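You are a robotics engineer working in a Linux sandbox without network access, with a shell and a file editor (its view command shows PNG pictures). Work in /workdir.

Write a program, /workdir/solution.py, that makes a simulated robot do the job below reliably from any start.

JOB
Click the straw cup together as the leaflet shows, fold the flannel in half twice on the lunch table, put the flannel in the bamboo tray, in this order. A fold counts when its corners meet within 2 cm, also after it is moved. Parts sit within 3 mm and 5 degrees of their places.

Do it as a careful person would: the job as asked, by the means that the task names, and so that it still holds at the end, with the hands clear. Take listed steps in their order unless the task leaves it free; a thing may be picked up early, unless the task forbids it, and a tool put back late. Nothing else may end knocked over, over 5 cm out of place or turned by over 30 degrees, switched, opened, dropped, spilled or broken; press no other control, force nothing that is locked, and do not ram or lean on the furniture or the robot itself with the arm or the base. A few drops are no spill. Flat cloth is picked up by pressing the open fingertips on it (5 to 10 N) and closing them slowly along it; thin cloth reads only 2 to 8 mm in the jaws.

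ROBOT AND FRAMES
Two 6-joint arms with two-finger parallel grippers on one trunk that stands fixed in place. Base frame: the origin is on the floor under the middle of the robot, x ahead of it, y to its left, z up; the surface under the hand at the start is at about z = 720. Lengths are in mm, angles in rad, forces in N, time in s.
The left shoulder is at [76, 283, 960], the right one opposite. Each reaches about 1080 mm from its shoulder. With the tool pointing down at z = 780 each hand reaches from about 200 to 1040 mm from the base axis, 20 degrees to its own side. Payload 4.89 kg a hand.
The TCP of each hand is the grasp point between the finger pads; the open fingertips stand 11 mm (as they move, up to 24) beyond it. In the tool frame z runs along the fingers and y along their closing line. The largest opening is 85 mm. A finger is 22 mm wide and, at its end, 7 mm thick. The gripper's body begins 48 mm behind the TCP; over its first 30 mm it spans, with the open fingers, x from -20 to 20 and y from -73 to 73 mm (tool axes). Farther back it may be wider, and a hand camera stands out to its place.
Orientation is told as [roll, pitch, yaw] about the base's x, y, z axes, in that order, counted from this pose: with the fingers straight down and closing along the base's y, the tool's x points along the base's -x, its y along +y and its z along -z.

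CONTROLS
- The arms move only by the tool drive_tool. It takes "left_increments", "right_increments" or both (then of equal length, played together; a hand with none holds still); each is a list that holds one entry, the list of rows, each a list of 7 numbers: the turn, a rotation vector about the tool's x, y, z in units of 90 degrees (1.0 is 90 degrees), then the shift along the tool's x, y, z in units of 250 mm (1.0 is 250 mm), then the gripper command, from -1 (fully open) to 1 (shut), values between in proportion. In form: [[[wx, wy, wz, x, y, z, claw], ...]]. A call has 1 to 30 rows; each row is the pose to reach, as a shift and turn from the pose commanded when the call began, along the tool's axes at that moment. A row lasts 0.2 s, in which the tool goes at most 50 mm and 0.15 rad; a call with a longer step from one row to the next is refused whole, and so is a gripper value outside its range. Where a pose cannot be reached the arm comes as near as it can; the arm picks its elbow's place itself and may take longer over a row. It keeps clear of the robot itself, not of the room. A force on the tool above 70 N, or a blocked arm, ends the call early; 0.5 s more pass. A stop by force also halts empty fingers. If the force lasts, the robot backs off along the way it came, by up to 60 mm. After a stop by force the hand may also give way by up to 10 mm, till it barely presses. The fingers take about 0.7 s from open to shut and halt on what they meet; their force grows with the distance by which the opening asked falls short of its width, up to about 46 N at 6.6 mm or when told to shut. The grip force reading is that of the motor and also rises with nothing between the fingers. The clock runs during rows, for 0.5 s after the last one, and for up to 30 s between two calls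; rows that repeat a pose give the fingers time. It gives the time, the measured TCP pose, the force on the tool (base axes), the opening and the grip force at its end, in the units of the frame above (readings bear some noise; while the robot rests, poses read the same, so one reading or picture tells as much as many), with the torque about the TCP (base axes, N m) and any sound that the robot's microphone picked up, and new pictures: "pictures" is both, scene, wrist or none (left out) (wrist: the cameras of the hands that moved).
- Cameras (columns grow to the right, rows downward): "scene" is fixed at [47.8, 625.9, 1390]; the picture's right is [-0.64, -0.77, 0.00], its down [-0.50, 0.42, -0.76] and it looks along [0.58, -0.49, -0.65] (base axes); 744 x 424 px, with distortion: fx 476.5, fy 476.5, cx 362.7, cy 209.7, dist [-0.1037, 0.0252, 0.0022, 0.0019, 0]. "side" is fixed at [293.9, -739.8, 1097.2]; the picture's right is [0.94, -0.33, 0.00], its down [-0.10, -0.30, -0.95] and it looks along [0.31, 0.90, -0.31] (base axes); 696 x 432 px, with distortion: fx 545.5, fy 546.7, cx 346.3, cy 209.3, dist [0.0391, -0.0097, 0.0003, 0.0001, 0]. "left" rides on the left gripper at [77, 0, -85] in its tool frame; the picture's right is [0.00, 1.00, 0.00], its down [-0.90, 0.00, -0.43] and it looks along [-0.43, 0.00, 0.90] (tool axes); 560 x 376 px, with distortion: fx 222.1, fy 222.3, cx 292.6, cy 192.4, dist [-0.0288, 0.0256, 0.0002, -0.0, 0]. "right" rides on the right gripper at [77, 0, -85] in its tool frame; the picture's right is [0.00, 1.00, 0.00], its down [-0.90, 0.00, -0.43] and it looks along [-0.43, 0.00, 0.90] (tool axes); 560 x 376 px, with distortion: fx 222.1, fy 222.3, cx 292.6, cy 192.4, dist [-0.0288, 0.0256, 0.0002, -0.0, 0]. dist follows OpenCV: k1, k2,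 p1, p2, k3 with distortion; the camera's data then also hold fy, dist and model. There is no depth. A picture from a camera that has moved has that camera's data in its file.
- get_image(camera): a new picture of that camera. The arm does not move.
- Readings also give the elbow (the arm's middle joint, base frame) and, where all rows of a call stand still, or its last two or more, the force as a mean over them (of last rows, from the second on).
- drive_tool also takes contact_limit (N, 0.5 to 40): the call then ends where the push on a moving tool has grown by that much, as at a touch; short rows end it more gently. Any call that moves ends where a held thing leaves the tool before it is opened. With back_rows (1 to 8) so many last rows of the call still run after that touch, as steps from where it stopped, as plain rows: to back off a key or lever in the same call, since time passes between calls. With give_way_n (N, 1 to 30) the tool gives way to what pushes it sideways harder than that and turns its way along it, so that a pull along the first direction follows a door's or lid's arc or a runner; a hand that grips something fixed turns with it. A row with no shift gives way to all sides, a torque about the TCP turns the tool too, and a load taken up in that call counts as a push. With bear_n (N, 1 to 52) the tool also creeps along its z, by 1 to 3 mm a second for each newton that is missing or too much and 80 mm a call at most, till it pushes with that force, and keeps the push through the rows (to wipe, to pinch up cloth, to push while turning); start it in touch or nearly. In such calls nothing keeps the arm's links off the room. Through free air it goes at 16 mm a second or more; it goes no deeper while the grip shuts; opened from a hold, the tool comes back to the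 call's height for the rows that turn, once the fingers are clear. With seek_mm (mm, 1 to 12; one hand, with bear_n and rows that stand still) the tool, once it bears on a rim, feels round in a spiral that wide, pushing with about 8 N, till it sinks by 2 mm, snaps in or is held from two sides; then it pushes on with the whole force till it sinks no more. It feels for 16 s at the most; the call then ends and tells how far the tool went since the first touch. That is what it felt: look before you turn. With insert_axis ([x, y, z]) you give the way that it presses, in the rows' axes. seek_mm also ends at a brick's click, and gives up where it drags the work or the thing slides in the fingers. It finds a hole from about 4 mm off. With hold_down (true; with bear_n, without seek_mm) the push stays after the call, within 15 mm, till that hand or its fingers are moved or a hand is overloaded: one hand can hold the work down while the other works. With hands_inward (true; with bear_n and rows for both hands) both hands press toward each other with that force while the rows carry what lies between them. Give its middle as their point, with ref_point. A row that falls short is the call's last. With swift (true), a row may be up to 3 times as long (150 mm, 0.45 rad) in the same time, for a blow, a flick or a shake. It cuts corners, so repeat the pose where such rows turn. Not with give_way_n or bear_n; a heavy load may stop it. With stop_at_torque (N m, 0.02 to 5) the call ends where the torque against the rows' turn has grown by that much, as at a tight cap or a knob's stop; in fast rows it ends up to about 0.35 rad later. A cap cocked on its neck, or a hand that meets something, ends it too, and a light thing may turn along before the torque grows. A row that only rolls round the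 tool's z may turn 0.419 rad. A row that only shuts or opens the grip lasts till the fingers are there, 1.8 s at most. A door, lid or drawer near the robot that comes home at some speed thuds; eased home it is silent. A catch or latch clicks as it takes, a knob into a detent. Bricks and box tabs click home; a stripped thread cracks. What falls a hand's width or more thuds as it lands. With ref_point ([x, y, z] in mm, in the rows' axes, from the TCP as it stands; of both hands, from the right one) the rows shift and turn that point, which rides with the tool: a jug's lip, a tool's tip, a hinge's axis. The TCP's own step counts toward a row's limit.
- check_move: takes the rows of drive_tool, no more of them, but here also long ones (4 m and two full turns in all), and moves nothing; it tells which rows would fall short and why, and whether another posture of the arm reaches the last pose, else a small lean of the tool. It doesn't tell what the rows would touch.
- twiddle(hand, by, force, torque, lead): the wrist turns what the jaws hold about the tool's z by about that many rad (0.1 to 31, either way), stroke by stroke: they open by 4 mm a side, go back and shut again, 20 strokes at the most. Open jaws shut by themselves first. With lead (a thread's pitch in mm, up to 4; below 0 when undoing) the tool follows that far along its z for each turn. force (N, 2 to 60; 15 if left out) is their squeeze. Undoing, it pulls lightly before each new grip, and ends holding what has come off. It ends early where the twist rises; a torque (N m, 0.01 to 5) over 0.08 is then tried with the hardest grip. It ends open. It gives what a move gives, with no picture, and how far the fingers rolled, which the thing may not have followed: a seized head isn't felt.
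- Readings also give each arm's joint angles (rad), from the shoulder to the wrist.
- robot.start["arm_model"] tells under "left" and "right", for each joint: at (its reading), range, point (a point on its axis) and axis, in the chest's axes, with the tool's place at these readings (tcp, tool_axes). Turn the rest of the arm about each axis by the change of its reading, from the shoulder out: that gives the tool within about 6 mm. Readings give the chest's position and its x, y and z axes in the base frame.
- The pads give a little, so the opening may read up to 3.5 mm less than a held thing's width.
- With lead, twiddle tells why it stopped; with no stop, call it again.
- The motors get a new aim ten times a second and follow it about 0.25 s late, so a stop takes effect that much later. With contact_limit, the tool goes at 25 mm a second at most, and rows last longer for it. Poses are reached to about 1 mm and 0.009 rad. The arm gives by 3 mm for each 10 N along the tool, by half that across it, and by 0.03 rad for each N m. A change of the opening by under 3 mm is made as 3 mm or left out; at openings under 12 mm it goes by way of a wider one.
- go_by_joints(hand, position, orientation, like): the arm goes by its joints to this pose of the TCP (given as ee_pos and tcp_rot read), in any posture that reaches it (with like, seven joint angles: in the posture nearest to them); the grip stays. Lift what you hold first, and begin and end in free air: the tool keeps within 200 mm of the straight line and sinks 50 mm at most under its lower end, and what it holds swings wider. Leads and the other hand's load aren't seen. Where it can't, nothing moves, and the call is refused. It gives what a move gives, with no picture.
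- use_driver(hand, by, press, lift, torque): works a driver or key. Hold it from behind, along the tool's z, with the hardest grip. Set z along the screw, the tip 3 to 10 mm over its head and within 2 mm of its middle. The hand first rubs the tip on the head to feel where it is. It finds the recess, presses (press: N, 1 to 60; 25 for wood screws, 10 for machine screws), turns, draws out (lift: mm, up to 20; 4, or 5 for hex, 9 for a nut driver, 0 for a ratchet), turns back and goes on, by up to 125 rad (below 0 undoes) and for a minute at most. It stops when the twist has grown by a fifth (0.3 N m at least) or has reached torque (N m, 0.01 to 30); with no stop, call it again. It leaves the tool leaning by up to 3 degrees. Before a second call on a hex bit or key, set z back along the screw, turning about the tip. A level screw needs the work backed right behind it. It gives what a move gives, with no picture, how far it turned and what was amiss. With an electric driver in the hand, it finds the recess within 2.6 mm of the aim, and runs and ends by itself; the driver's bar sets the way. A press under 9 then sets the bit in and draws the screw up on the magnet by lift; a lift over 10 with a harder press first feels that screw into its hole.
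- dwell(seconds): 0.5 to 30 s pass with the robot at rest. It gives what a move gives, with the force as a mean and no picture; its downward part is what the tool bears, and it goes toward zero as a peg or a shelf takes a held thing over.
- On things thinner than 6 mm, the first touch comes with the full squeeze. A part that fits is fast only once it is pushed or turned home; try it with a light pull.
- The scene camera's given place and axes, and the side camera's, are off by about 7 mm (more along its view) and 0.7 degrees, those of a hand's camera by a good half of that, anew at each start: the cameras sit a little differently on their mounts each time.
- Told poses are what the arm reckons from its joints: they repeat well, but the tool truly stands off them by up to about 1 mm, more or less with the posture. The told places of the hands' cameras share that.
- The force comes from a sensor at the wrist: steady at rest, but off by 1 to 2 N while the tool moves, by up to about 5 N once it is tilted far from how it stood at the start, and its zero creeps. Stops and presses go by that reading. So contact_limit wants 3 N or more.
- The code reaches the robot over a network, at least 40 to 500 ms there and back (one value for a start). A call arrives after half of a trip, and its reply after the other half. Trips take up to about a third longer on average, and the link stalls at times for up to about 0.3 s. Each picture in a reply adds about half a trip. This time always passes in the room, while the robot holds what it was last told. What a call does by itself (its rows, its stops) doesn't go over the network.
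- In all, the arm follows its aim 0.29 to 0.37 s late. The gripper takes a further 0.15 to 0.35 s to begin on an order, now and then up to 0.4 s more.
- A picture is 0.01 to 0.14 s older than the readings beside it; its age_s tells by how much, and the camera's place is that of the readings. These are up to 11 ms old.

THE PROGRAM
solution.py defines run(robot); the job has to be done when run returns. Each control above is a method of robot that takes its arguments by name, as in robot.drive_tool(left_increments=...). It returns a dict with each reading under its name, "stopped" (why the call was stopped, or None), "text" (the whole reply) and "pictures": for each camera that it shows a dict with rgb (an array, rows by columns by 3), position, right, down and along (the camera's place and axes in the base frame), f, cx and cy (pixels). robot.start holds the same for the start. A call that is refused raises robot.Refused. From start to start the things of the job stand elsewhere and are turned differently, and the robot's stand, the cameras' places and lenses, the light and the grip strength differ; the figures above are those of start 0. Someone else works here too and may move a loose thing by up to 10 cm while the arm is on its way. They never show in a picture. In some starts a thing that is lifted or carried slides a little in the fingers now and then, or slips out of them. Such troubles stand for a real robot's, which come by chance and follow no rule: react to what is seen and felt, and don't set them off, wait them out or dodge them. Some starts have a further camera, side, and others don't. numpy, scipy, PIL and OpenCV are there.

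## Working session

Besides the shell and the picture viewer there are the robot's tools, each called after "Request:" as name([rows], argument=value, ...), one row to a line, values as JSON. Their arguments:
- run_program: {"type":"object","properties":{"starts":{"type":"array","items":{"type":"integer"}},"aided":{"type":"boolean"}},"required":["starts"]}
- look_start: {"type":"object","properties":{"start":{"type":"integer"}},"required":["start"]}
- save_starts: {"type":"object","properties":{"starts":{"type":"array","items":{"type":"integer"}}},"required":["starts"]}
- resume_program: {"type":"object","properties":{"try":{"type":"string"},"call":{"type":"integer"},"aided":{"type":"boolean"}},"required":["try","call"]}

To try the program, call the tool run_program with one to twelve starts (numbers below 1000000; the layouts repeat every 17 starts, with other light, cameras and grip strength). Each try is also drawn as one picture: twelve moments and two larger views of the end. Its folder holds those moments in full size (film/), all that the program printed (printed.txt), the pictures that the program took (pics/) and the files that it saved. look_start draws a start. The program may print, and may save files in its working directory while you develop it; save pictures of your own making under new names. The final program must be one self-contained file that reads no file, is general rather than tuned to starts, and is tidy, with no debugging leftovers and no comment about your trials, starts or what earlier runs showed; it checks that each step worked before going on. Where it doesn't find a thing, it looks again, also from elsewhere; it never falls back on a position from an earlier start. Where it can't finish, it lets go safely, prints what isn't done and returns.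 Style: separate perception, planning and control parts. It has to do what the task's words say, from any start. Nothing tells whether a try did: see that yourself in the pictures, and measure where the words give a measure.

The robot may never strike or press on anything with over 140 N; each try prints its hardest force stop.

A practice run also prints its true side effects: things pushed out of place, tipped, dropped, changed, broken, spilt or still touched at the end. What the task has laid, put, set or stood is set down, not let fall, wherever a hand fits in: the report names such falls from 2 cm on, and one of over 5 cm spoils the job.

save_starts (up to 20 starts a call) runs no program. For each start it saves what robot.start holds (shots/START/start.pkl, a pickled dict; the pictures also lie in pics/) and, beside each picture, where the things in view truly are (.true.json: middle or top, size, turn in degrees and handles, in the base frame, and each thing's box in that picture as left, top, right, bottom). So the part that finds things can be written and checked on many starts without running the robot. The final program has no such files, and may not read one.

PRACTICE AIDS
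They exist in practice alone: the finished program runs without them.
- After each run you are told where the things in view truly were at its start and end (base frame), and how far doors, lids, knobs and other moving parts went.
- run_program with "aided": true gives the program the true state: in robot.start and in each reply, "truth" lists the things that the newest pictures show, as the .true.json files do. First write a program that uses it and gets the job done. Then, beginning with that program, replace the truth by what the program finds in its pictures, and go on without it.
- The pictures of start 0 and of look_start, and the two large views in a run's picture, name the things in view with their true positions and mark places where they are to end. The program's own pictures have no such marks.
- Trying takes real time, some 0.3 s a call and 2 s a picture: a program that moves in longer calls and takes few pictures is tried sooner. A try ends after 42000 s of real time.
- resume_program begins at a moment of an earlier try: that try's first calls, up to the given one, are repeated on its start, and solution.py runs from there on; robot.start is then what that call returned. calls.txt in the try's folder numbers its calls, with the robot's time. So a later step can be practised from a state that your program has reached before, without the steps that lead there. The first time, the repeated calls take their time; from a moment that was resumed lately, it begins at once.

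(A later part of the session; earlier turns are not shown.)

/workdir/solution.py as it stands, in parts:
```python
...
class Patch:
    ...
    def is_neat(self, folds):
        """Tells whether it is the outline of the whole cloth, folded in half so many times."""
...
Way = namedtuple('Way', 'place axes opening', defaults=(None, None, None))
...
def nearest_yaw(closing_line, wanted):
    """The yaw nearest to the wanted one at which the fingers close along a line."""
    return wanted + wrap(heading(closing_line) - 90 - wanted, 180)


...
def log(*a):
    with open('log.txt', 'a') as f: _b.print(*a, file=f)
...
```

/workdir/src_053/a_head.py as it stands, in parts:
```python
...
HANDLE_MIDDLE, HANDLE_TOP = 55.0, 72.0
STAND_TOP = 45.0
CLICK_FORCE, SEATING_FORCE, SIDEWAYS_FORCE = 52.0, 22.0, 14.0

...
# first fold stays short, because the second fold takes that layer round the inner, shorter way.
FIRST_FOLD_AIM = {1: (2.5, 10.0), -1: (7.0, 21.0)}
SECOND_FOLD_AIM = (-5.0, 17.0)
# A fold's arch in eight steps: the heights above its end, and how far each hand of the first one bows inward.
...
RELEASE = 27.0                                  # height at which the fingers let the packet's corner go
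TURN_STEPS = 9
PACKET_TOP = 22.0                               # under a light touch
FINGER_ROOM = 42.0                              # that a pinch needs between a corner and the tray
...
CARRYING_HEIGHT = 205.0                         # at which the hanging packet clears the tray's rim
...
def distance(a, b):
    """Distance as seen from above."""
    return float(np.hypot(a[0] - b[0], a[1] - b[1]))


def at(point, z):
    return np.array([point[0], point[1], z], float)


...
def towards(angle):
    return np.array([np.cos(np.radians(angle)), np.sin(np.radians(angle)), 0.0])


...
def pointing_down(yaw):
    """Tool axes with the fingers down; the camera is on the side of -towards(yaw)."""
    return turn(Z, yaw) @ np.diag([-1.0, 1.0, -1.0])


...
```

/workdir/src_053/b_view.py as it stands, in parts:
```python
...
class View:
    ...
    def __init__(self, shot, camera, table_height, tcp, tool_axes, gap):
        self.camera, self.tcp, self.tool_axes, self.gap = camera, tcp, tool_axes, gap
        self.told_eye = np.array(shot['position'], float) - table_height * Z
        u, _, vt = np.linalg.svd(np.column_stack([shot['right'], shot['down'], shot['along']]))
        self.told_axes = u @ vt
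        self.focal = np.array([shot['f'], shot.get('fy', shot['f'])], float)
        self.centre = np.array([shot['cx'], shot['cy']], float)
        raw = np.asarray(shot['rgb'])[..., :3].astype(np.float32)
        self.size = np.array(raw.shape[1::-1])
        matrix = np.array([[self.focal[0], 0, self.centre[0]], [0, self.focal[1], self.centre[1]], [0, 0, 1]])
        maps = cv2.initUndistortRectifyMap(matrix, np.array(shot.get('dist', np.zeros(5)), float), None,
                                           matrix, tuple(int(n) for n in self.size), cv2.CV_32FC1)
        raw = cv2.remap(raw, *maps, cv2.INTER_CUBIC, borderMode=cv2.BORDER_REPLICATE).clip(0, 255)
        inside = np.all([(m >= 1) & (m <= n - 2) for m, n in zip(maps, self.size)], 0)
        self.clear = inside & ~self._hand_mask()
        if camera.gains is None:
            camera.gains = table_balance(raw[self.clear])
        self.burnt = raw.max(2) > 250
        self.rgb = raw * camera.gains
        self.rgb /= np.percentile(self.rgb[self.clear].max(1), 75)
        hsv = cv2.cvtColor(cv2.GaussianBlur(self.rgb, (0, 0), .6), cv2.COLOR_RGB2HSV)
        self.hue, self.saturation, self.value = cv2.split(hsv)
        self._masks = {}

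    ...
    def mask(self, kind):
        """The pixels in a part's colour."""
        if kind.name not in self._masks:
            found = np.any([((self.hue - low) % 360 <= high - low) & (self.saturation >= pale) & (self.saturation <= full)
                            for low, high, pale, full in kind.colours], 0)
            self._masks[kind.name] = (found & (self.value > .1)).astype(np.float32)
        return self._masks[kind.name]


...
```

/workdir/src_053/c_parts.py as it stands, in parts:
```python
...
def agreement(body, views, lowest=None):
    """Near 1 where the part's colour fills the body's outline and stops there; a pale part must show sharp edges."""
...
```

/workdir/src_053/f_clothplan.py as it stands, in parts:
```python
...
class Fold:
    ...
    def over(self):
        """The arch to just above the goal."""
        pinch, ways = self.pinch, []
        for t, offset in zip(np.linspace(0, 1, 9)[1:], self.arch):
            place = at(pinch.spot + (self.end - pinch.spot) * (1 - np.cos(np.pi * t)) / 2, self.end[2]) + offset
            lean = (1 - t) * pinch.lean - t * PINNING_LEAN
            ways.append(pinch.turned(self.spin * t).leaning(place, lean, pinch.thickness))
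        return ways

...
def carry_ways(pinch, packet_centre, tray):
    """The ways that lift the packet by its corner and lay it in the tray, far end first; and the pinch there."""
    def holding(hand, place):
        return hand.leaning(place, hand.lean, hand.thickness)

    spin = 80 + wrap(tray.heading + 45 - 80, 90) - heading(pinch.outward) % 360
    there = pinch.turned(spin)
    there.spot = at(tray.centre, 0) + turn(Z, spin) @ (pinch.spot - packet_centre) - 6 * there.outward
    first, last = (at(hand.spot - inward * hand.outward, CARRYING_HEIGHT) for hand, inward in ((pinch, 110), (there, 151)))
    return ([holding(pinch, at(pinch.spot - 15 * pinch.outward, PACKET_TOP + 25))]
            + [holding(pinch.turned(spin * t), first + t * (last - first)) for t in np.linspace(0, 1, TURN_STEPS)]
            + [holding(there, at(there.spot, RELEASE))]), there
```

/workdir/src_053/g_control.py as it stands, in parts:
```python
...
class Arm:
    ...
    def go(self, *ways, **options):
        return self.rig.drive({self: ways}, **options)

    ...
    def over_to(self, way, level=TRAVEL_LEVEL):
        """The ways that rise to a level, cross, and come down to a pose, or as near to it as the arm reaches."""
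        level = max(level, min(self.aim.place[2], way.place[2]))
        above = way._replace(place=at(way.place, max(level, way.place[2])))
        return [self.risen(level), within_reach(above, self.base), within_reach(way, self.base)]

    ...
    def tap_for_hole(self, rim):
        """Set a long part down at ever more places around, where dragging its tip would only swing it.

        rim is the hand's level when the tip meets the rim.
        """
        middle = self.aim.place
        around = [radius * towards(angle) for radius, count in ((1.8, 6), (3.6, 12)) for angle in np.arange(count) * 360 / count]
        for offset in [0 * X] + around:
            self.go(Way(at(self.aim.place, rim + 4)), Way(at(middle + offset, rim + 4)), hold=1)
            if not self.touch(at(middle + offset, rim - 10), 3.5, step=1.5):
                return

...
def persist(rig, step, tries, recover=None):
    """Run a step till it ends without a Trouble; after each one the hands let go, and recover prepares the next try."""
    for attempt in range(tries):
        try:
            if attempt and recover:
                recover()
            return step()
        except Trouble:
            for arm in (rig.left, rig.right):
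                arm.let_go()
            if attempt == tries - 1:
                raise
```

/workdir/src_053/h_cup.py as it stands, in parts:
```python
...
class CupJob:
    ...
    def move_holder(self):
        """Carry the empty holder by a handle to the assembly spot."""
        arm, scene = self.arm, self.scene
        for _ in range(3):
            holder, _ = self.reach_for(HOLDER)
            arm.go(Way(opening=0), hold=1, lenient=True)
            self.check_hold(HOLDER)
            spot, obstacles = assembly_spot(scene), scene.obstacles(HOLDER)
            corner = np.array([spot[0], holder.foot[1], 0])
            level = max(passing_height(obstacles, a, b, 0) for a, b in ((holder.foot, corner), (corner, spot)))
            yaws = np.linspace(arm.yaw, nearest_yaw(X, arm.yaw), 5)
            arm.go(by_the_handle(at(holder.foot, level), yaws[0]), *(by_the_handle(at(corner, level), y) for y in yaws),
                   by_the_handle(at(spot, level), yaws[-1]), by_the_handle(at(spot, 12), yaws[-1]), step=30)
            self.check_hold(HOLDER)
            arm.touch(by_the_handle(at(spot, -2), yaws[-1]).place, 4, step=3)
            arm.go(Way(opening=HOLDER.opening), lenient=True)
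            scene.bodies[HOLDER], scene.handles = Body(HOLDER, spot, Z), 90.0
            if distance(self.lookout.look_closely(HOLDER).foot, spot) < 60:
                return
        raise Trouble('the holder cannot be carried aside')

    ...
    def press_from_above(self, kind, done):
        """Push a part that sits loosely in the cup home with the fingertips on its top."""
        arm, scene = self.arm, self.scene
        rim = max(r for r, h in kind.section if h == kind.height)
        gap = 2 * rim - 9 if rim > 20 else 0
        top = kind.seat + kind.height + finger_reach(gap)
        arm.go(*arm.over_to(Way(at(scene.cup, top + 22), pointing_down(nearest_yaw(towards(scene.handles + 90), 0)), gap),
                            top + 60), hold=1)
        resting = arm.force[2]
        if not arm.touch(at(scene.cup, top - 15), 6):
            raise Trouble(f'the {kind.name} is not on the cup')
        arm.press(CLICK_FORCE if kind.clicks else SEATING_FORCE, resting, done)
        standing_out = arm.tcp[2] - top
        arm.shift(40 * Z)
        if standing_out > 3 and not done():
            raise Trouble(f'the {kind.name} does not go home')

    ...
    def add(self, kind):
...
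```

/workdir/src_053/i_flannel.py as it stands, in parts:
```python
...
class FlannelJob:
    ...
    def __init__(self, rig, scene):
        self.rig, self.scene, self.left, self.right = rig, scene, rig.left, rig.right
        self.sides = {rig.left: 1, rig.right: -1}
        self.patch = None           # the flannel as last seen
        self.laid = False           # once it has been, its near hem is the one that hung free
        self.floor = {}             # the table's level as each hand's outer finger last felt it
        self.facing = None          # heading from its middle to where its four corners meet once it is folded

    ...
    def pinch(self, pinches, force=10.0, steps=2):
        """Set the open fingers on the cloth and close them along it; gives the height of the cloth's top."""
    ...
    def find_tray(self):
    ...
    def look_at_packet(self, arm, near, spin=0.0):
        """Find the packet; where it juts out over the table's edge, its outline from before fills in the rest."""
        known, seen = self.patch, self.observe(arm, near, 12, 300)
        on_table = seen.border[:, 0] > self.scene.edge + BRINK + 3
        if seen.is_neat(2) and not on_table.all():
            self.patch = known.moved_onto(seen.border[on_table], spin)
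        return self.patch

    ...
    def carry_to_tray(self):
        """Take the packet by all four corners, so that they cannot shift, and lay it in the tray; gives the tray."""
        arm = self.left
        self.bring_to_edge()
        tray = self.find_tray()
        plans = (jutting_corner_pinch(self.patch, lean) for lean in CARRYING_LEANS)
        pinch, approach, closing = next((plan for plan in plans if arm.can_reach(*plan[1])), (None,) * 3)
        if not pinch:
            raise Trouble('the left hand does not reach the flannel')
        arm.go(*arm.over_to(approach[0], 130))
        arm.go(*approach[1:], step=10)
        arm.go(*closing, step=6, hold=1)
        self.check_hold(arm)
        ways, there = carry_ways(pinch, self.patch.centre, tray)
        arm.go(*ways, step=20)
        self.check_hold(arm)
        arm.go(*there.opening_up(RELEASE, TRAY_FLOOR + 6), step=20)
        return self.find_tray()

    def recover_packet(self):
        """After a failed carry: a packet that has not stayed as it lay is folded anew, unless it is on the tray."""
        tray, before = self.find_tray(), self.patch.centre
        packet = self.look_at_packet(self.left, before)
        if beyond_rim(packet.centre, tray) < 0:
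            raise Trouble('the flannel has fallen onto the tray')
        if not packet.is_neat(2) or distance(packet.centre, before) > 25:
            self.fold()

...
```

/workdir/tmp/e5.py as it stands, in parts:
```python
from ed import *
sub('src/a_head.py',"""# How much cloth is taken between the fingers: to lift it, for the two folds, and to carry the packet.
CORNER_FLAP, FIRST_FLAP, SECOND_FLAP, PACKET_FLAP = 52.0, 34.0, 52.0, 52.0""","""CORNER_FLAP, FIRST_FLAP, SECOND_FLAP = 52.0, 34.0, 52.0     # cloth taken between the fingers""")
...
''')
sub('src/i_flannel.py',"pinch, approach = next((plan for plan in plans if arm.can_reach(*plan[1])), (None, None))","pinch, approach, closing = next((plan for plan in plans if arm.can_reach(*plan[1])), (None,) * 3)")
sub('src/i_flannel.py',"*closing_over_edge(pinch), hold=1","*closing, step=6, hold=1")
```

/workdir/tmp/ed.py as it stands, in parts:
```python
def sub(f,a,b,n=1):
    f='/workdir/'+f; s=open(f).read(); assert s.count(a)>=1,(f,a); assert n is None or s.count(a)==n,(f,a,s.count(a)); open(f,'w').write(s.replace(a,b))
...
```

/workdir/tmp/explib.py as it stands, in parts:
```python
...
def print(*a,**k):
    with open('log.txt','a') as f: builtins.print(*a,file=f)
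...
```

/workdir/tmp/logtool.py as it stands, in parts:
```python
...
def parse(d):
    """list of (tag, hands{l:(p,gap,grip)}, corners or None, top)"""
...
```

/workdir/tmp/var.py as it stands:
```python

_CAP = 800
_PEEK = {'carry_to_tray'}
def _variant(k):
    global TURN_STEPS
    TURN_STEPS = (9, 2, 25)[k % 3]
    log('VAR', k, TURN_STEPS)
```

```bash
cd /workdir && grep -n "!!" -B18 -A8 runs/053_start420/log.txt | cut -c1-330; sed -n 1,110p src/e_plan.py
```

```text
71-   SEEN liner mid [691.4, -117.3, 52.9] ax [-0.009, -0.012, 1.0] ERR [1.4, -0.3, -0.1] tilt 1/0
72-   SEEN band mid [687.6, -214.1, 14.8] ax [0.002, -0.005, 1.0] ERR [0.6, -1.1, -0.2] tilt 0/0
73-   SEEN lid mid [600.4, -120.6, 20.5] ax [-0.004, 0.008, 1.0] ERR [0.4, -0.6, -1.5] tilt 1/0
74-   SEEN straw mid [696.1, -292.2, 68.4] ax [-0.005, 0.014, 1.0] ERR [1.1, -2.2, -1.6] tilt 1/0
75-   SEEN mouthpiece mid [595.4, -205.8, 20.7] ax [0.001, -0.001, 1.0] ERR [0.4, -0.8, -2.3] tilt 0/0
76-   SEEN cover mid [600.4, -276.0, 39.6] ax [0.001, 0.018, 1.0] ERR [0.4, -1.0, -2.4] tilt 1/0
77->> look_closely holder
78-   89.0 r n15 [555.5, -13.2, 110.5] > [555.4, -13.6, 110.4] y193 l0 F[0.5, -0.6, 0.1] g60.1/0.1 wrist  
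79-   91.2 r n6 [535.9, 68.4, 110.5] > [536.8, 68.5, 110.3] y193 l0 F[0.6, -0.7, -0.2] g60.1/0.0 wrist  
80-   93.3 r n6 [589.5, 38.1, 110.5] > [589.7, 37.8, 110.6] y193 l0 F[0.6, -0.4, -0.1] g60.1/0.0 wrist  
81-<< search holder holder mid [589.5, 37.5, 24.3] ax [-0.009, -0.004, 1.0] ERR [0.4, -0.5, 1.3] tilt 1/0
82-<< look_closely  holder mid [588.9, 37.4, 23.0] ax [0.0, 0.0, 1.0] ERR [-0.1, -0.6, 0.0] tilt 0/0
83-   95.4 r n4 [535.5, 24.5, 110.5] > [535.9, 24.6, 111.0] y194 l0 F[0.6, -0.6, 0.4] g43.9/0.0  
84-   98.0 r n9 [535.5, 24.5, 67.9] > [535.7, 24.2, 68.1] y194 l0 F[0.3, -0.9, 0.2] g43.9/0.1 6  
85-   99.5 r n3 [535.5, 24.5, 67.9] > [535.6, 24.2, 68.1] y194 l0 F[0.2, -0.5, 0.2] g43.9/0.0 wrist  
86-   AGREE 0.93 holder mid [588.7, 37.5, 23.0] ax [0.021, 0.004, 1.0] ERR [-0.1, -0.5, -0.0] tilt 1/0
87-<< reach_for  (holder mid [588.9, 37.4, 23.0] ax [0.0, 0.0, 1.0] ERR [-0.1, -0.6, 0.0] tilt 0/0, Way([535.5, 24.5, 67.9] yaw -167 lean 0))
88-   101.5 r n2 [535.5, 24.5, 67.9] > [535.6, 24.2, 67.9] y194 l0 F[0.1, -0.4, -0.1] g5.2/42.3  
89:!! move_holder: the right hand does not reach
90->> let_go
91->> let_go
92-   107.2 r n20 [450.1, 10.3, 28.0] > [450.7, 10.2, 68.0] y210 l0 F[0.6, -0.8, 0.2] g5.2/42.0 5 stopped in row 12 (right hand): the force on the tool changed by as much as 
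93-   109.2 r n3 [450.7, 10.2, 68.0] > [450.7, 10.2, 68.1] y210 l0 F[0.8, -0.9, 0.4] g28.9/0.1  
94-   111.2 r n6 [450.7, 10.2, 215.0] > [450.5, 10.1, 215.3] y210 l0 F[0.0, -0.9, 0.0] g28.9/0.2  
95->> take_stock
96-   116.7 r n23 [563.7, -77.8, 245.0] > [564.2, -77.4, 244.6] y44 l0 F[0.2, -0.8, -0.1] g85.2/0.2  
97-   120.9 r n17 [635.5, -133.8, 245.0] > [635.8, -133.7, 244.9] y-62 l0 F[0.4, -0.6, 0.2] g85.2/0.1 wrist  
# ---------------------------------------------------------------------------
# Planning: where things are, and how the hand gets at them
# ---------------------------------------------------------------------------

Way = namedtuple('Way', 'place axes opening', defaults=(None, None, None))


class Scene:
    """What is known of the table."""

    def __init__(self):
        self.edge = None        # x of the table's near edge
        self.board = None
        self.stand = None       # foot of the straw's stand
        self.handles = 0.0      # heading of the holder's handles
        self.bodies = {}        # by kind, wherever they were last seen
        self.in_cup = []        # kinds that have been fitted

    def may_hold_a_part(self, place):
        left_end = self.board.corners[:, 1].max() + 230 if self.board else 300
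        return self.edge < place[0] < self.edge + 445 and -850 < place[1] < left_end

    def inset(self, points):
        """How far these points lie inside the board's outline."""
        local = (np.atleast_2d(points) - self.board.centre) @ turn(Z, self.board.heading)
        return (np.array(BOARD_SIDES) / 2 - np.abs(local[:, :2])).min(1)

    def level(self, points):
        """Height of the table or the board under these points."""
        return BOARD_THICKNESS * (self.inset(points) > -3)

    def sure_level(self, body):
        """Height of what a part stands on, or None near the board's edge."""
        inset = self.inset(body.middle)[0]
        return BOARD_THICKNESS if inset > 18 else 0.0 if inset < -18 - body.kind.radius else None

    def move_board(self, board):
        if self.stand is not None:
            spin = turn(Z, wrap(board.heading - self.board.heading, 180))
            self.stand = at(board.centre + spin @ (self.stand - self.board.centre), 0)
        self.board = board

    def place_cup(self, place):
        for kind in [HOLDER] + self.in_cup:
            self.bodies[kind] = Body(kind, at(place, kind.seat), Z)

    def board_edge(self):
        corners = self.board.corners
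        return np.vstack([np.linspace(a, b, 70) for a, b in zip(corners, np.roll(corners, -1, 0))])

    def obstacles(self, *without):
        points = [body.surface() for kind, body in self.bodies.items() if kind not in without]
        if HOLDER in self.bodies and HOLDER not in without:
            points += [handle_points(self.bodies[HOLDER], self.handles + a) for a in (-7, 0, 7)]
        if self.stand is not None:
            points.append([self.stand + 10 * towards(a) + STAND_TOP * Z for a in range(0, 360, 30)])
        return np.vstack(points)

    @property
    def cup(self):
        return self.bodies[HOLDER].foot

    @property
    def cup_face(self):
        """The part by which the cup is best known from above."""
        return next((kind for kind in (LID, LINER) if kind in self.in_cup), HOLDER)

    @property
    def cup_top(self):
        return max([HANDLE_TOP] + [kind.seat + kind.height for kind in self.in_cup])

    @property
    def free_spot(self):
        """A place beside the board that is free once the holder has left it."""
        return np.array([self.edge + 210, self.board.corners[:, 1].max() + 100, 0])

    @property
    def cloth_line(self):
        """y of the middle of the free strip between the board and the tray."""
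        return self.board.corners[:, 1].max() + 197


def attitude(axes, azimuth):
    """Tool axes as a lean (rotation vector) and a yaw within half a turn of the azimuth."""
    lean = unit(np.cross(-Z, axes[:, 2])) * np.radians(angle_between(-Z, axes[:, 2]))
    upright = Rotation.from_rotvec(-lean).as_matrix() @ axes
    return lean, azimuth + wrap(heading(-upright[:, 0]) - azimuth)


def nearest_yaw(closing_line, wanted):
    """The yaw nearest to the wanted one at which the fingers close along a line."""
    return wanted + wrap(heading(closing_line) - 90 - wanted, 180)


def overreach(way, base):
    """How much too far from the arm's base a pose lies."""
    wrist = way.place - WRIST_LENGTH * way.axes[:, 2] - at(base, SHOULDER_LEVEL)
    return max(0.0, np.hypot(*wrist[:2]) - np.sqrt(max(WRIST_REACH ** 2 - wrist[2] ** 2, 0)))


def within_reach(way, base):
    return way._replace(place=way.place + overreach(way, base) * unit(base - at(way.place, 0)))


def camera_above(place, height, yaw):
    return Way(at(place, height) - pointing_down(yaw) @ CAMERA_PLACE, pointing_down(yaw), WIDE_OPEN)


def camera_on(place, height, base):
    """The pose that shows a place clear of the fingers, from as nearly above as the arm reaches."""
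```

```bash
cd /workdir && sed -n 110,230p src/e_plan.py; cat src/c_parts.py
```

```text
    """The pose that shows a place clear of the fingers, from as nearly above as the arm reaches."""
    eye = at(base + unit(at(place, 0) - base) * min(distance(place, base), 750), height)
    ray = at(place, 0) - eye
    axes = turn(np.cross(-Z, ray), angle_between(-Z, ray)) @ leaned(pointing_down(0), X, 8)
    return Way(eye - axes @ CAMERA_PLACE, axes, WIDE_OPEN)


def clearance(scene, obstacles, place, axes, gap):
    """Room around the hand; room above the table or the board counts fourfold."""
    boxes = hand_boxes(gap)
    local = (obstacles - place) @ axes
    local = local[((local > boxes[:, 0].min(0) - 15) & (local < boxes[:, 1].max(0) + 15)).all(1)]
    outside = np.maximum(boxes[:, None, 0] - local, local - boxes[:, None, 1])
    around = np.linalg.norm(outside.clip(0), axis=2) + outside.max(2).clip(max=0)
    corners = place + box_corners(boxes).reshape(-1, 3) @ axes.T
    return min(around.min(initial=15), 4 * (corners[:, 2] - scene.level(corners)).min())


def passing_height(obstacles, start, end, below, radius=55):
    """Lowest level for the TCP between two places, for a hand or load that reaches so far below it."""
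    way = at(end, 0) - at(start, 0)
    offsets = (obstacles - start) * [1, 1, 0]
    off = np.linalg.norm(offsets - np.outer((offsets @ way / max(way @ way, 1)).clip(0, 1), way), axis=1)
    needed = obstacles[:, 2] + np.select([off < radius + 10, off < 125], [below + 12, -35], -1e3)
    return max(needed.max(), below + 22)


def grasps_from_the_top(body):
    kind = body.kind
    swing = turn(np.cross(Z, body.axis), body.tilt)
    place = body.point(kind.grip_at + finger_reach(kind.grip_width) + (2 if kind is BAND and body.tilt > 5 else 0))
    return [Way(place, swing @ pointing_down(yaw), kind.opening) for yaw in range(-180, 180, 5)]


def by_the_handle(place, yaw):
    """The pose for the handle that points along the yaw, with the holder's foot at a place under the camera."""
    lift = HOLDER.grip_at + finger_reach(HOLDER.grip_width)
    return Way(place + HANDLE_MIDDLE * towards(yaw) + lift * Z, pointing_down(yaw))


def grasps_from_the_side(scene, body):
    """Across a lying part, with the wrist leaned toward its top end."""
    kind = body.kind
    spot, top_end = body.point(kind.grip_at + 10), heading(body.axis)
    grasps = []
    for lean, flip, skew, play in product((22, 32), (180, 0), (0, -10, 10), (18, 11)):
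        axes = leaned(pointing_down(top_end + flip + skew), towards(top_end + skew), lean)
        lowest = scene.level(spot)[0] + 2 + 11 * np.sin(np.radians(lean))
        depth = min(10, spot[2] - lowest) / np.cos(np.radians(lean))
        grasps.append(Way(spot + axes[:, 2] * (depth - finger_reach(kind.grip_width)), axes, kind.grip_width + play))
    return grasps


def grasps_across(scene, body):
    """Straight down on a lying part, only to move it."""
    kind = body.kind
    width = 8 if kind is STRAW else kind.grip_width
    spots = [body.point(share * kind.height) for share in ((.2, .35, .5, .65) if kind is STRAW else (.5,))]
    return [Way(at(spot, max(scene.level(spot)[0] + 2, spot[2] - 10) + finger_reach(width)),
                pointing_down(heading(body.axis) + flip), width + play)
            for spot, flip, play in product(spots, (180, 0), (18, 11))]


def plan_grasp(scene, body, base, wanted_yaw):
    """The grasp with most room for the hand, on the way in too, that lies nearest to the wanted yaw."""
    kind, azimuth = body.kind, heading(body.foot - base)
    obstacles = scene.obstacles(kind)
    if body.surface()[:, 2].min() < BOARD_THICKNESS / 2:
        obstacles = np.vstack([obstacles, scene.board_edge()])
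    obstacles = obstacles[np.linalg.norm(obstacles - body.middle, axis=1) < 280]

    def room(grasp):
        return min(clearance(scene, obstacles, grasp.place - grasp.axes[:, 2] * back, grasp.axes, gap)
                   for back, gap in [(0, min(kind.grip_width, grasp.opening - 11))]
                   + [(back, grasp.opening) for back in (0, 25, 50, 100)])

    def merit(grasp):
        askew = abs(grasp.axes[:, 1] @ body.axis)
        return (min(room(grasp), 5 if body.lying else 12) - 15 * askew - .3 * overreach(grasp, base)
                - .004 * abs(attitude(grasp.axes, azimuth)[1] - wanted_yaw))

    def best(grasps):
        return max((g for g in grasps if abs(attitude(g.axes, azimuth)[1] - azimuth) < 160), key=merit)

    if kind is HOLDER:
        return best(by_the_handle(body.foot, scene.handles + flip)._replace(opening=kind.opening) for flip in (0, 180))
    if not body.lying:
        return best(grasps_from_the_top(body))
    direct, across = best(grasps_from_the_side(scene, body)), best(grasps_across(scene, body))
    return across if room(direct) < min(1, room(across) - 2) else direct


def fitting_attitudes(scene, held, base):
    """Tool axes that hold the part upright over the cup, the best first."""
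    cup, kind = scene.cup, held.kind
    azimuth, obstacles = heading(cup - base), scene.obstacles(kind)
    axis = pointing_down(0) @ held.axis
    upright = turn(np.cross(axis, Z), angle_between(axis, Z)) @ pointing_down(0)

    def merit(axes):
        place = at(cup, kind.seat) - axes @ held.foot
        room = min(clearance(scene, obstacles, place, axes, gap) for gap in (kind.grip_width, kind.opening))
        wrist_inward = -axes[:, 2] @ towards(azimuth + 180)
        return min(room, 12) - 6 * abs(wrist_inward) - .02 * abs(attitude(axes, azimuth)[1] - azimuth)

    options = [turn(Z, yaw) @ upright for yaw in range(0, 360, 15)]
    return sorted((a for a in options if abs(attitude(a, azimuth)[1] - azimuth) < 150), key=merit, reverse=True)


def assembly_spot(scene):
    """A free place near the table's edge, to the right of the board, where the cup is out of the way."""
    obstacles = scene.obstacles(HOLDER)
    right_end = scene.board.corners[:, 1].min()
    spots = [np.array([scene.edge + ahead, right_end - aside, 0]) for ahead in (100, 85) for aside in (60, 90, 120, 30)]
    return max(spots, key=lambda spot: min(np.linalg.norm((obstacles - spot)[:, :2], axis=1).min(), 105))


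# ---------------------------------------------------------------------------
# Perception: the round parts
# ---------------------------------------------------------------------------

Outline = namedtuple('Outline', 'points pixels normals outer')


def meets_solid(kind, points, ways):
    """Which rays, given in the part's own frame, pass through its walls."""
    scale = 5
    solid = np.zeros((int(kind.height * scale) + 8, int(kind.radius * scale) + 8), np.uint8)
    cv2.fillPoly(solid, [np.round(np.array(kind.section) * scale + [0, 3]).astype(np.int32)], 1)
    solid = cv2.erode(solid, np.ones((5, 5), np.uint8))
    steps = np.arange(1, np.hypot(kind.height, 2 * kind.radius), 1.2)
    along = points[:, None] + ways[:, None] * steps[:, None]
    row = np.clip(along[..., 2] * scale + 3.5, 0, solid.shape[0] - 1).astype(int)
    column = np.clip(np.hypot(along[..., 0], along[..., 1]) * scale + .5, 0, solid.shape[1] - 1).astype(int)
    return solid[row, column].any(1)


def outline(body, view, lowest=0.0):
    """The edges that a body shows in a view; outer marks those against the background."""
    axes = frame_on(body.axis)
    eye = (view.eye - body.foot) @ axes
    section = np.array(body.kind.section, float)
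    sides = np.roll(section, -1, 0) - section
    faces = unit(sides[:, ::-1] * [1, -1])
    pieces = []
    for i, (r, h) in enumerate(section):
        if r > 0:
            t = np.linspace(0, 2 * np.pi, max(20, int(2.5 * r)), endpoint=False)
            out = np.column_stack([np.cos(t), np.sin(t), 0 * t])
            points = r * out + h * Z
            before, after = (f[0] * out + f[1] * Z for f in (faces[i - 1], faces[i]))
            a, b = (((eye - points) * n).sum(1) > 0 for n in (before, after))
            keep = (a != b) | (a & b & (i in body.kind.creases))
            pieces.append((points[keep], np.cross(Z, out)[keep], (before + after)[keep]))
        if abs(faces[i, 0]) > .1 and r > 0:
            grazing = (r - faces[i, 1] * (eye[2] - h) / faces[i, 0]) / max(np.hypot(*eye[:2]), 1e-6)
            for sign in (1, -1) if abs(grazing) < 1 else ():
                out = towards(heading(eye) + sign * np.degrees(np.arccos(grazing)))
                count = int(np.ceil(np.linalg.norm(sides[i]) / 2.5))
                way = sides[i, 0] * out + sides[i, 1] * Z
                points = r * out + h * Z + np.outer((np.arange(count) + .5) / count, way)
                normal = faces[i, 0] * out + faces[i, 1] * Z
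                pieces.append((points, np.tile(unit(way), (count, 1)), np.tile(normal, (count, 1))))
    points, tangents, normals = (np.vstack(p) for p in zip(*pieces))
    rays = unit(eye - points)
    keep = (points[:, 2] >= lowest) & ~meets_solid(body.kind, points, rays)
    outer = ~meets_solid(body.kind, points, -rays)
    points, tangents, normals = body.foot + points @ axes.T, tangents @ axes.T, normals @ axes.T
    pixels = view.project(points)
    across = unit(view.project(points + .1 * tangents) - pixels)[:, ::-1] * [1, -1]
    across *= np.sign((across * (view.project(points + .1 * normals) - pixels)).sum(1) + 1e-12)[:, None]
    keep &= (pixels > 12).all(1) & (pixels < view.size - 12).all(1) & ~view.behind_hand(points)
    return Outline(points[keep], pixels[keep], across[keep], outer[keep])


def find_edges(body, view, reach, lowest):
    """For the body's outline: the model points, the edges found near them, their normals, weights.

    A wide reach looks for the border of the part's colour, a narrow one for the sharpest step.
    """
    kind, line = body.kind, outline(body, view, lowest)
    mask = view.mask(kind)
    offsets = np.arange(-reach - 1, reach + 1.01, .25 if reach < 3 else .5)
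    across = line.pixels[:, None] + line.normals[:, None] * offsets[:, None]
    if reach >= 3 and not kind.contrast:
        profile = view.sample(cv2.GaussianBlur(mask, (0, 0), 1), across)
        step = (profile[:, :-4] - profile[:, 4:]) * line.outer[:, None]
        enough = .25
    else:
        along = line.normals[:, None, ::-1] * [.8, -.8]
        profile = np.stack([sum(view.sample(view.rgb[..., c], across + k * along) for k in (-1, 0, 1)) / 3
                            for c in range(3)], -1)
        change, offsets, enough = profile[:, :-6] - profile[:, 6:], offsets[1:-1], .07
        if kind.contrast:
            step = change @ kind.contrast
        else:
            inside = np.maximum(*(view.sample(mask, line.pixels - k * line.normals) for k in (1.5, 3)))
            outside = view.sample(mask, line.pixels + 3.5 * line.normals)
            step = np.linalg.norm(change, axis=-1) * (~line.outer | (inside > .3) & (outside < .7))[:, None]
    offsets = offsets[2:-2]
    best = np.argmax(step * np.exp(-.5 * (offsets / reach) ** 2), 1).clip(1, len(offsets) - 2)
    rows = np.arange(len(best))
    for _ in range(4):      # climb to the top of that peak
        best = (best + np.argmax([step[rows, best + k] for k in (-1, 0, 1)], 0) - 1).clip(1, len(offsets) - 2)
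    left, top, right = (step[rows, best + k] for k in (-1, 0, 1))
    good = (top > enough) & (top >= left) & (top >= right)
    shift = offsets[best] + (offsets[1] - offsets[0]) * (left - right) / (2 * (left - 2 * top + right) - 1e-9)
    found = line.pixels + line.normals * shift[:, None]
    return line.points[good], found[good], line.normals[good], np.minimum(top[good] / (4 * enough), 1)


@dataclass
class Guess:
    """A body with the doubt about it: shifts (mm) and turns (degrees) about a pivot, along given axes."""
    body: Body
    shift: tuple
    turn: tuple = (0, 0, 0)
    axes: np.ndarray = None
    pivot: float = None
    lowest: float = None

    def __post_init__(self):
        kind = self.body.kind
        self.axes = np.eye(3) if self.axes is None else self.axes
        self.pivot = kind.height / 2 if self.pivot is None else self.pivot
        self.lowest = self.body.lowest_seen if self.lowest is None else self.lowest
        self.doubt = np.r_[self.shift, np.radians(self.turn)]
        self.free = self.doubt > 0

    def varied(self, values):
        change = np.zeros(6)
        change[self.free] = values * self.doubt[self.free]
        axis = Rotation.from_rotvec(self.axes @ change[3:]).apply(self.body.axis)
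        pivot = self.body.point(self.pivot) + self.axes @ change[:3]
        return Body(self.body.kind, pivot - axis * self.pivot, axis)


def moved_along(points, old, new):
    """Points on a body after it has moved from one place to another."""
    swing = Rotation.from_rotvec(np.cross(old.axis, new.axis)).as_matrix()
    return new.foot + (points - old.foot) @ swing.T


def fit(guesses, views, reaches=(8, 4, 2, 1.2), calibrate=False):
    """Move the guessed bodies onto their edges; with calibrate, the camera's mount is found too."""
    camera = views[0].camera
    mount_doubt = np.r_[2.5, 2.5, 6, [.005] * 3]
    ends = np.cumsum([0] + [g.free.sum() for g in guesses])
    values = np.r_[np.zeros(ends[-1]), camera.mount / mount_doubt if calibrate else []]

    def bodies(v):
        return [g.varied(v[a:b]) for g, a, b in zip(guesses, ends, ends[1:])]

    for reach in reaches:
        before = bodies(values)
        edges = [[find_edges(b, view, reach, g.lowest) for view in views] for b, g in zip(before, guesses)]
        spread = max(.35, reach / 4)

        def errors(v):
            mount = v[ends[-1]:] * mount_doubt if calibrate else None
            out = [v]
            for old, new, found in zip(before, bodies(v), edges):
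                for view, (points, pixels, normals, weights) in zip(views, found):
                    off = ((view.project(moved_along(points, old, new), mount) - pixels) * normals).sum(1) / spread
                    out.append(.5 * weights * np.sign(off) * np.sqrt(np.log1p(off ** 2)))
            return np.concatenate(out)

        values = least_squares(errors, values, method='lm', diff_step=None, max_nfev=12 * (len(values) + 1),
                               xtol=1e-3, ftol=1e-3).x
        if calibrate:
            camera.mount = values[ends[-1]:] * mount_doubt
    return bodies(values)


def sharpness(body, view, lowest):
    """The share of the body's outline that lies on edges in the picture."""
    points, found, normals, weights = find_edges(body, view, 1.2, lowest)
    close = np.abs(((view.project(points) - found) * normals).sum(1)) < 1.2
    return (np.minimum(2 * weights, 1) * close).sum() / max(len(outline(body, view, lowest).points), 1)


def agreement(body, views, lowest=None):
    """Near 1 where the part's colour fills the body's outline and stops there; a pale part must show sharp edges."""
    kind = body.kind
    lowest = body.lowest_seen if lowest is None else lowest
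    points = body.coloured_surface(max(2.5, kind.radius / 6), lowest)
    total = weight = 0.0
    for view in views:
        pixels, mask = view.project(points), view.mask(kind)
        others = np.max([view.mask(k) for k in (HOLDER,) + PARTS if k is not kind and k is not LINER], 0)
        in_sight = (pixels > 3).all(1) & (pixels < view.size - 3).all(1) & ~view.behind_hand(points)
        seen = in_sight & (view.sample(others, pixels) < .5)
        line = outline(body, view, lowest)
        if seen.mean() > .2 and line.outer.sum() > 5:
            around = line.pixels[line.outer] + 3.5 * line.normals[line.outer]
            score = view.sample(mask, pixels[seen]).mean() - view.sample(mask, around).mean()
            if kind.contrast:
                score = min(2 * score, sharpness(body, view, lowest))
            total, weight = total + seen.mean() * score, weight + seen.mean()
    return total / max(weight, .4 * len(views))


def colour_fill(body, views):
    """A quick measure of how well the part's colour marks a body's place."""
    points = body.coloured_surface(max(4, body.kind.radius / 3), body.lowest_seen)
    around = points + (points - body.middle) * [.7, .7, 0]
    return sum(view.sample(view.mask(body.kind), view.project(points)).mean()
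               - .5 * view.sample(view.mask(body.kind), view.project(around)).mean() for view in views)


def colour_patches(kind, view):
    """The middles of the largest patches in a part's colour."""
    mask = (view.mask(kind) * view.clear).astype(np.uint8)
    if kind is LINER:       # the fringes of the other parts are as pale as it is
        mask = cv2.morphologyEx(mask, cv2.MORPH_OPEN, np.ones((5, 5)))
    mask = cv2.morphologyEx(mask, cv2.MORPH_CLOSE, np.ones((3, 3)))
    _, _, stats, centres = cv2.connectedComponentsWithStats(mask)
    areas = stats[1:, cv2.CC_STAT_AREA]
    return [centres[i + 1] for i in np.argsort(-areas)[:6] if areas[i] >= 12]


def standing_at(kind, view, pixel, level):
    heights = {(kind.hidden + kind.height) / 2, (kind.coloured + kind.height) / 2}
    return [Body(kind, view.on_level(pixel, level + height) - height * Z, Z) for height in heights]


def lying_at(kind, view, pixel, level):
    if kind in (HOLDER, BAND, LID):
        return []
    middle = view.on_level(pixel, level + kind.radius)
    return [Body(kind, middle - axis * kind.height / 2, axis) for axis in map(towards, range(0, 360, 15))]


def best_fit(guesses, views, count):
    """The agreement and the body for the best of the most promising guesses."""
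    ranked = sorted(guesses, key=lambda guess: -colour_fill(guess.body, views))
    bodies = [(fit([guess], views)[0], guess.lowest) for guess in ranked[:count]]
    return max([(agreement(body, views, lowest), body) for body, lowest in bodies] + [(0.0, None)], key=lambda pair: pair[0])


def search(kind, views, allowed, last_seen=None):
    """The place, among those allowed, at which the loose part best explains all views; or None."""
    bodies = [body for view in views for pixel in colour_patches(kind, view) for place in (standing_at, lying_at)
              for body in place(kind, view, pixel, BOARD_THICKNESS / 2) if allowed(body.middle)]
    bodies += [last_seen] if last_seen else []
    score, best = best_fit([Guess(b, (15, 15, 4), (6, 6, 0)) for b in bodies if not b.lying], views, 3)
    lying_score, lying = best_fit([Guess(b, (15, 15, 4), (8, 8, 20)) for b in bodies if b.lying], views, 3)
    if lying_score > .25:
        both_ways = [Body(kind, lying.middle + sign * lying.axis * (shift - kind.height / 2), sign * lying.axis)
                     for sign in (1, -1) for shift in (-.1 * kind.height, 0, .1 * kind.height)]
        lying_score, lying = best_fit([Guess(b, (15, 15, 4), (8, 8, 10)) for b in both_ways], views, 6)
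    if lying_score > score + .03:
        score, best = lying_score, lying
    return best if score > .4 else None


def search_seated(kind, views, allowed):
    """Like search, for a part that is in its seat in the cup."""
    guesses = [Guess(body, (15, 15, 0)) for view in views for pixel in colour_patches(kind, view)
               for body in standing_at(kind, view, pixel, kind.seat) if allowed(body.middle)]
    score, best = best_fit(guesses, views, 4)
    return best if score > .4 else None


def settled(body, level=None):
    """A guess that takes a nearly upright part to stand on the table or the board; the straw may lean in its stand."""
    if level is None and body.tilt < 5:
        level = min((0.0, BOARD_THICKNESS), key=lambda z: abs(z - body.foot[2]))
    if level is None or body.lying:
        return Guess(body, (10, 10, 3), (8, 8, 8))
    lean = 2 * (body.kind is STRAW)
    return Guess(Body(body.kind, at(body.point(body.kind.height * .7), level), Z), (10, 10, 0), (lean, lean, 0))


def fit_in_hand(held, view):
    """Where the fingers really hold a part, which may have slid down in them; both are given in the tool frame."""
    kind, expected = held.kind, held.carried(view.tcp, view.tool_axes)
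    held_at = {'axes': view.tool_axes, 'pivot': kind.grip_at + 5, 'lowest': 0}
    doubt = ((1, .7, 2), (1.5, 1, 0)) if kind is STRAW else ((1.5, .2, 2), (.3, 2.5, 0))
    reaches = (8, 4, 2, 1.2) if kind is STRAW else (4, 2, 1.2)
    bodies = [fit([Guess(replace(expected, foot=expected.point(-slide)), *doubt, **held_at)], [view], reaches)[0]
              for slide in (0, 4, 8, 12)]
    body = bodies[np.argmax([sharpness(b, view, 0) + .1 * (b is bodies[0]) for b in bodies])]
    if kind is STRAW:
        tip = replace(body, kind=replace(STRAW, section=((0, 0), (4, 0), (4, 12), (0, 12))))
        tip, = fit([Guess(tip, (0, 0, 0), (1, 4, 0), **held_at)], [view], (10, 4, 2, 1.2))
        body = replace(tip, kind=STRAW)
    return body.seen_from(view.tcp, view.tool_axes)


def handle_points(holder, angle):
    """Points along both handles, for handles that point at this angle."""
    loop = np.array([(38, 20), (48, 22), (58, 28), (65, 38), (66, 50), (63, 62), (56, 68), (48, 64), (42, 54), (38, 44)])
    return np.vstack([holder.foot + np.outer(loop[:, 0], sign * towards(angle)) + np.outer(loop[:, 1], Z)
                      for sign in (1, -1)])


def handle_heading(holder, views):
    angles = np.arange(-90, 90, 1.5)
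    points = np.array([handle_points(holder, a) for a in angles])
    scores = sum(view.sample(cv2.GaussianBlur(view.mask(HOLDER), (0, 0), 2), view.project(points)).sum(1)
                 for view in views)
    return float(angles[np.argmax(scores)])
```

```bash
cd /workdir && awk 'length>120{print FILENAME": "FNR": "length}' src/*.py; python3 -m pyflakes --version; python3 -m pycodestyle --version; cat tmp/mock.py | head -70
```

```text
src/b_view.py: 84: 122
src/c_parts.py: 221: 125
src/c_parts.py: 276: 121
src/f_clothplan.py: 200: 123
src/g_control.py: 120: 129
src/h_cup.py: 317: 122
import sys,pickle,json,os,types
sys.path.insert(0,'/workdir'); os.chdir('/tmp'); 
if os.path.exists('log.txt'): os.remove('log.txt')
import solution as S, numpy as np
from solution import *
s=int(sys.argv[1]); T=json.load(open(f'/workdir/shots/{s}/pics/000_scene.true.json')); T=T if isinstance(T,list) else T.get('things',T)
for c in('right','left'):
    U=json.load(open(f'/workdir/shots/{s}/pics/000_{c}.true.json')); T+=U if isinstance(U,list) else U.get('things',U)
tr=lambda n:next(t for t in T if n in t['name'])
W={}
for k in (HOLDER,)+PARTS:
    t=tr(S._TN[k.name]); ax=turn(towards(t['yaw']+90 if t['tilt']>50 else 90),t['tilt'])@Z; W[k]=Body(k,np.array(t['centre'])-720*Z-ax*(36 if k is HOLDER else k.height/2),ax)
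class Robot:
    class Refused(Exception): pass
    def __init__(r):
        r.start=pickle.load(open(f'/workdir/shots/{s}/start.pkl','rb')); r.d=dict(r.start); r.t=0; r.held=None; r.calls=0; r.pics=0
        r.P={h:(np.array(r.d[h+'_ee_pos']),pointing_down(0)) for h in('left','right')}
    def check_move(r,**k): return {'text':'every row is in reach'}
    def drive_tool(r,left_increments=None,right_increments=None,contact_limit=None,pictures=None,**k):
        stop=None; r.calls+=1; r.pics+=bool(pictures)
        for h,rows in(('left',left_increments),('right',right_increments)):
            if rows is None: continue
            rows=np.array(rows[0]); assert 1<=len(rows)<=30; p,R=r.P[h]; q0,R0=p,R
            for w in rows:
                q=p+R@w[3:6]*250; Q=R@Rotation.from_rotvec(w[:3]*np.pi/2).as_matrix()
                assert np.linalg.norm(q-q0)<=50 and Rotation.from_matrix(R0.T@Q).magnitude()<=.15,(np.linalg.norm(q-q0),Rotation.from_matrix(R0.T@Q).magnitude()); q0,R0=q,Q
            g=(1-rows[-1,6])*42.5; fn=[f.function for f in __import__('inspect').stack()]
            if contact_limit and 'tap_for_hole' not in fn and 'reach_for' not in fn and contact_limit!=5: stop='touch'; q=q+Z*(24 if 'gauge_table' in fn else 9)*(contact_limit!=3)
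            if h=='right' and 'fold' not in fn:
                if r.held is None and g<57:
                    for kk,b in W.items():
                        if distance(b.point(kk.grip_at+5),q)<(60 if kk is HOLDER else 22) and q[2]-720<b.point(kk.grip_at)[2]+32 and g<kk.grip_width and kk not in SC[0].in_cup and (kk is not HOLDER or 'move_holder' in fn): r.held=b.seen_from(q-720*Z,Q)
                if r.held:
                    W[r.held.kind]=r.held.carried(q-720*Z,Q)
                    if g>r.held.kind.grip_width+1: r.held=None
                    else: g=r.held.kind.grip_width
            elif g<1: g=12 if 'put_in_tray' in fn else 5
            r.P[h]=q,Q; r.d[h+'_ee_pos']=q.round(1).tolist(); r.d[h+'_tcp_rot']=Rotation.from_matrix(Q@pointing_down(0)).as_euler('xyz').tolist(); r.d[h+'_finger_gap']=round(g,1); n=len(rows)
        r.t+=.2*n+.8; r.d.update(stopped=stop,text='',time_s=round(r.t,1),pictures={'left':0,'right':0},heard='snap' if 'press' in fn else ''); return dict(r.d)
S.View=lambda shot,cam,th,tcp,ax,gap: types.SimpleNamespace(tcp=tcp,tool_axes=ax)
S.search=lambda k,v,al,last=None: W[k]
S.fit=lambda G,v,reaches=None,calibrate=False:[W[g.body.kind] for g in G]
S.agreement=lambda *a:.8; S.fit_in_hand=lambda h,v:h
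S.handle_heading=lambda h,v: tr('holder')['yaw'] if h.foot[1]>O[1]-300 else 90
O=np.array(tr('lunch')['top']); S.find_table_edge=lambda v:O[0]-405
def rect(c,y,sd): return Rectangle(np.array(c,float),y,np.array([c+a*sd[0]/2*towards(y)+b*sd[1]/2*towards(y+90) for a,b in((1,1),(-1,1),(-1,-1),(1,-1))]))
S.find_rectangle=lambda v,sd,n,sp: rect(at(tr('bamboo')['centre'],18),tr('bamboo')['yaw']%90,sd) if sd[0]==sd[1] else rect(at(tr('board')['centre'],8),(tr('board')['yaw']+90)%180,sd)
def poly(C):
    C=np.array(C,float); B=np.vstack([a+np.outer(np.arange(0,1,1/distance(a,b)),b-a) for a,b in zip(C,np.roll(C,-1,0))]); return Patch(np.c_[B,0*B[:,0]],True)
def ff(v,e,level=3):
    fn=[f.function for f in __import__('inspect').stack()]; o=O[:2]
    if 'put_in_tray' in fn:
        ff.n+=1
        if ff.n>0: return poly(rect(at(tr('bamboo')['centre'],0),tr('bamboo')['yaw'],(150,150)).corners[:,:2])
    folds=next((f.frame.f_locals['folds'] for f in __import__('inspect').stack() if f.function=='lies_neatly'),None)
    if 'put_in_tray' in fn or folds==2: return poly(o+[[-305,105],[-305,-45],[-160,-45],[-160,105]])
    if folds==1: return poly(o+[[-305,105],[-305,-195],[-160,-195],[-160,105]])
    if 'corners_to_lift' in fn: return poly(o+[[-214,80],[-360,-50],[-280,-120],[-66,-136],[-80,-60]])
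    if v.tool_axes is not None and ff.m==0: ff.m=1; return poly(o+[[-189,201],[-262,27],[-170,30],[21,126]])
    return poly(o+[[-301,84],[-265,-206],[13,-181],[-13,101]])
ff.n=ff.m=0; S.find_flannel=ff
SC=[]; _i=Scene.__init__
def i2(x): _i(x); SC.append(x)
Scene.__init__=i2
R=Robot(); S.run(R); print(s,'time',round(R.t),'calls',R.calls,'pics',R.pics,{k.name:W[k].foot.round().tolist() for k in (HOLDER,MOUTHPIECE,COVER)})
python3.13: No module named pyflakes
python3.13: No module named pycodestyle
```

```bash
cd /workdir/tmp && python3 - <<'E'
from ed import *
sub('src/b_view.py',"""            found = np.any([((self.hue - low) % 360 <= high - low) & (self.saturation >= pale) & (self.saturation <= full)
                            for low, high, pale, full in kind.colours], 0)
""","""            found = np.any([((self.hue - low) % 360 <= high - low)
                            & (self.saturation >= pale) & (self.saturation <= full)
                            for low, high, pale, full in kind.colours], 0)
""")
sub('src/c_parts.py',"""    return max([(agreement(body, views, lowest), body) for body, lowest in bodies] + [(0.0, None)], key=lambda pair: pair[0])
""","""    scored = [(agreement(body, views, lowest), body) for body, lowest in bodies]
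    return max(scored + [(0.0, None)], key=lambda pair: pair[0])
""")
sub('src/c_parts.py',"""    loop = np.array([(38, 20), (48, 22), (58, 28), (65, 38), (66, 50), (63, 62), (56, 68), (48, 64), (42, 54), (38, 44)])
    return np.vstack([holder.foot + np.outer(loop[:, 0], sign * towards(angle)) + np.outer(loop[:, 1], Z)
                      for sign in (1, -1)])
""","""    radii, heights = np.transpose(HANDLE_LOOP)
    return np.vstack([holder.foot + np.outer(radii, sign * towards(angle)) + np.outer(heights, Z) for sign in (1, -1)])
""")
sub('src/a_head.py',"STAND_TOP = 45.0\n","HANDLE_LOOP = ((38, 20), (48, 22), (58, 28), (65, 38), (66, 50), (63, 62), (56, 68), (48, 64), (42, 54), (38, 44))\nSTAND_TOP = 45.0\n")
sub('src/g_control.py',"""        around = [radius * towards(angle) for radius, count in ((1.8, 6), (3.6, 12)) for angle in np.arange(count) * 360 / count]
""","""        around = [radius * towards(angle) for radius, step in ((1.8, 60), (3.6, 30)) for angle in range(0, 360, step)]
""")
sub('src/g_control.py','''"""Run a step till it ends without a Trouble; after each one the hands let go, and recover prepares the next try."""''','''"""Run a step till it ends without a Trouble; after one, the hands let go and recover prepares the next go."""''')
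sub('src/h_cup.py',"""        arm.go(*arm.over_to(Way(at(scene.cup, top + 22), pointing_down(nearest_yaw(towards(scene.handles + 90), 0)), gap),
                            top + 60), hold=1)
""","""        axes = pointing_down(nearest_yaw(towards(scene.handles + 90), 0))
        arm.go(*arm.over_to(Way(at(scene.cup, top + 22), axes, gap), top + 60), hold=1)
""")
sub('src/h_cup.py',"np.linspace(arm.yaw, nearest_yaw(X, arm.yaw), 5)","np.linspace(arm.yaw, np.copysign(90, arm.yaw), 5)")
sub('src/f_clothplan.py',"""    first, last = (at(hand.spot - inward * hand.outward, CARRYING_HEIGHT) for hand, inward in ((pinch, 110), (there, 151)))
""","""    first = at(pinch.spot - 110 * pinch.outward, CARRYING_HEIGHT)
    last = at(there.spot - 151 * there.outward, CARRYING_HEIGHT)
""")
sub('src/f_clothplan.py',"np.linspace(0, 1, TURN_STEPS)","np.linspace(0, 1, 9)")
sub('src/a_head.py',"TURN_STEPS = 9\n","")
sub('src/a_head.py',"{1: (2.5, 10.0), -1: (7.0, 21.0)}","{1: (1.0, 10.0), -1: (9.0, 24.0)}")
sub('src/a_head.py',"SECOND_FOLD_AIM = (-5.0, 17.0)","SECOND_FOLD_AIM = (-8.0, 17.0)")
sub('src/i_flannel.py',"""        ways, there = carry_ways(pinch, self.patch.centre, tray)
""","""        ways, there = carry_ways(pinch, self.patch.centre, tray)
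        self.facing = None
""")
sub('src/i_flannel.py','''        """After a failed carry: a packet that has not stayed as it lay is folded anew, unless it is on the tray."""
        tray, before = self.find_tray(), self.patch.centre
        packet = self.look_at_packet(self.left, before)
''','''        """After a failed carry: a packet that has fallen or come apart is folded anew, unless it is on the tray."""
        tray, packet = self.find_tray(), self.look_at_packet(self.left, self.patch.centre)
''')
sub('src/i_flannel.py',"if not packet.is_neat(2) or distance(packet.centre, before) > 25:","if self.facing is None or not packet.is_neat(2):")
sub('src/i_flannel.py',"# heading from its middle to where its four corners meet once it is folded","# heading from its middle to where its four corners meet, while that is known")
open('var.py','w').write('''

_CAP = 800
_PEEK = set()
def _variant(k):
    log('VAR', k)
''')
E
cd /workdir && awk 'length>120{print FILENAME": "FNR": "length}' src/*.py; python3 tmp/build.py && python3 - <<'E'
import ast,re
s=open('/workdir/solution.py').read(); t=ast.parse(s)
names=set()
for n in ast.walk(t):
    if isinstance(n,(ast.FunctionDef,ast.ClassDef)): names.add(n.name)
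    if isinstance(n,ast.Name) and isinstance(n.ctx,ast.Store): names.add(n.id)
    if isinstance(n,ast.Attribute) and isinstance(n.ctx,ast.Store): names.add(n.attr)
    if isinstance(n,ast.alias): names.add(n.asname or n.name)
print([n for n in sorted(names) if len(re.findall(r'\b'+re.escape(n)+r'\b',s))<2])
E
python3 tmp/build.py dbg && python3 tmp/mock.py 3 | tail -3;  python3 tmp/build.py dbg nocup var cm
```

```text
2100 lines
['__post_init__', 'burnt', 'run']
2187 lines
Not done: put the flannel in the tray (the flannel has fallen onto the tray).
3 time 586 calls 222 pics 58 {'holder': [545.0, -478.0, 7.0], 'mouthpiece': [545.0, -478.0, 120.0], 'cover': [545.0, -478.0, 90.0]}
2225 lines
```

```bash
cd /workdir/tmp && python3 - <<'E'
from ed import *
sub('src/b_view.py',"        self.burnt = raw.max(2) > 250\n","")
E
cd /workdir && python3 tmp/build.py dbg nocup var cm
```

```text
2224 lines
```

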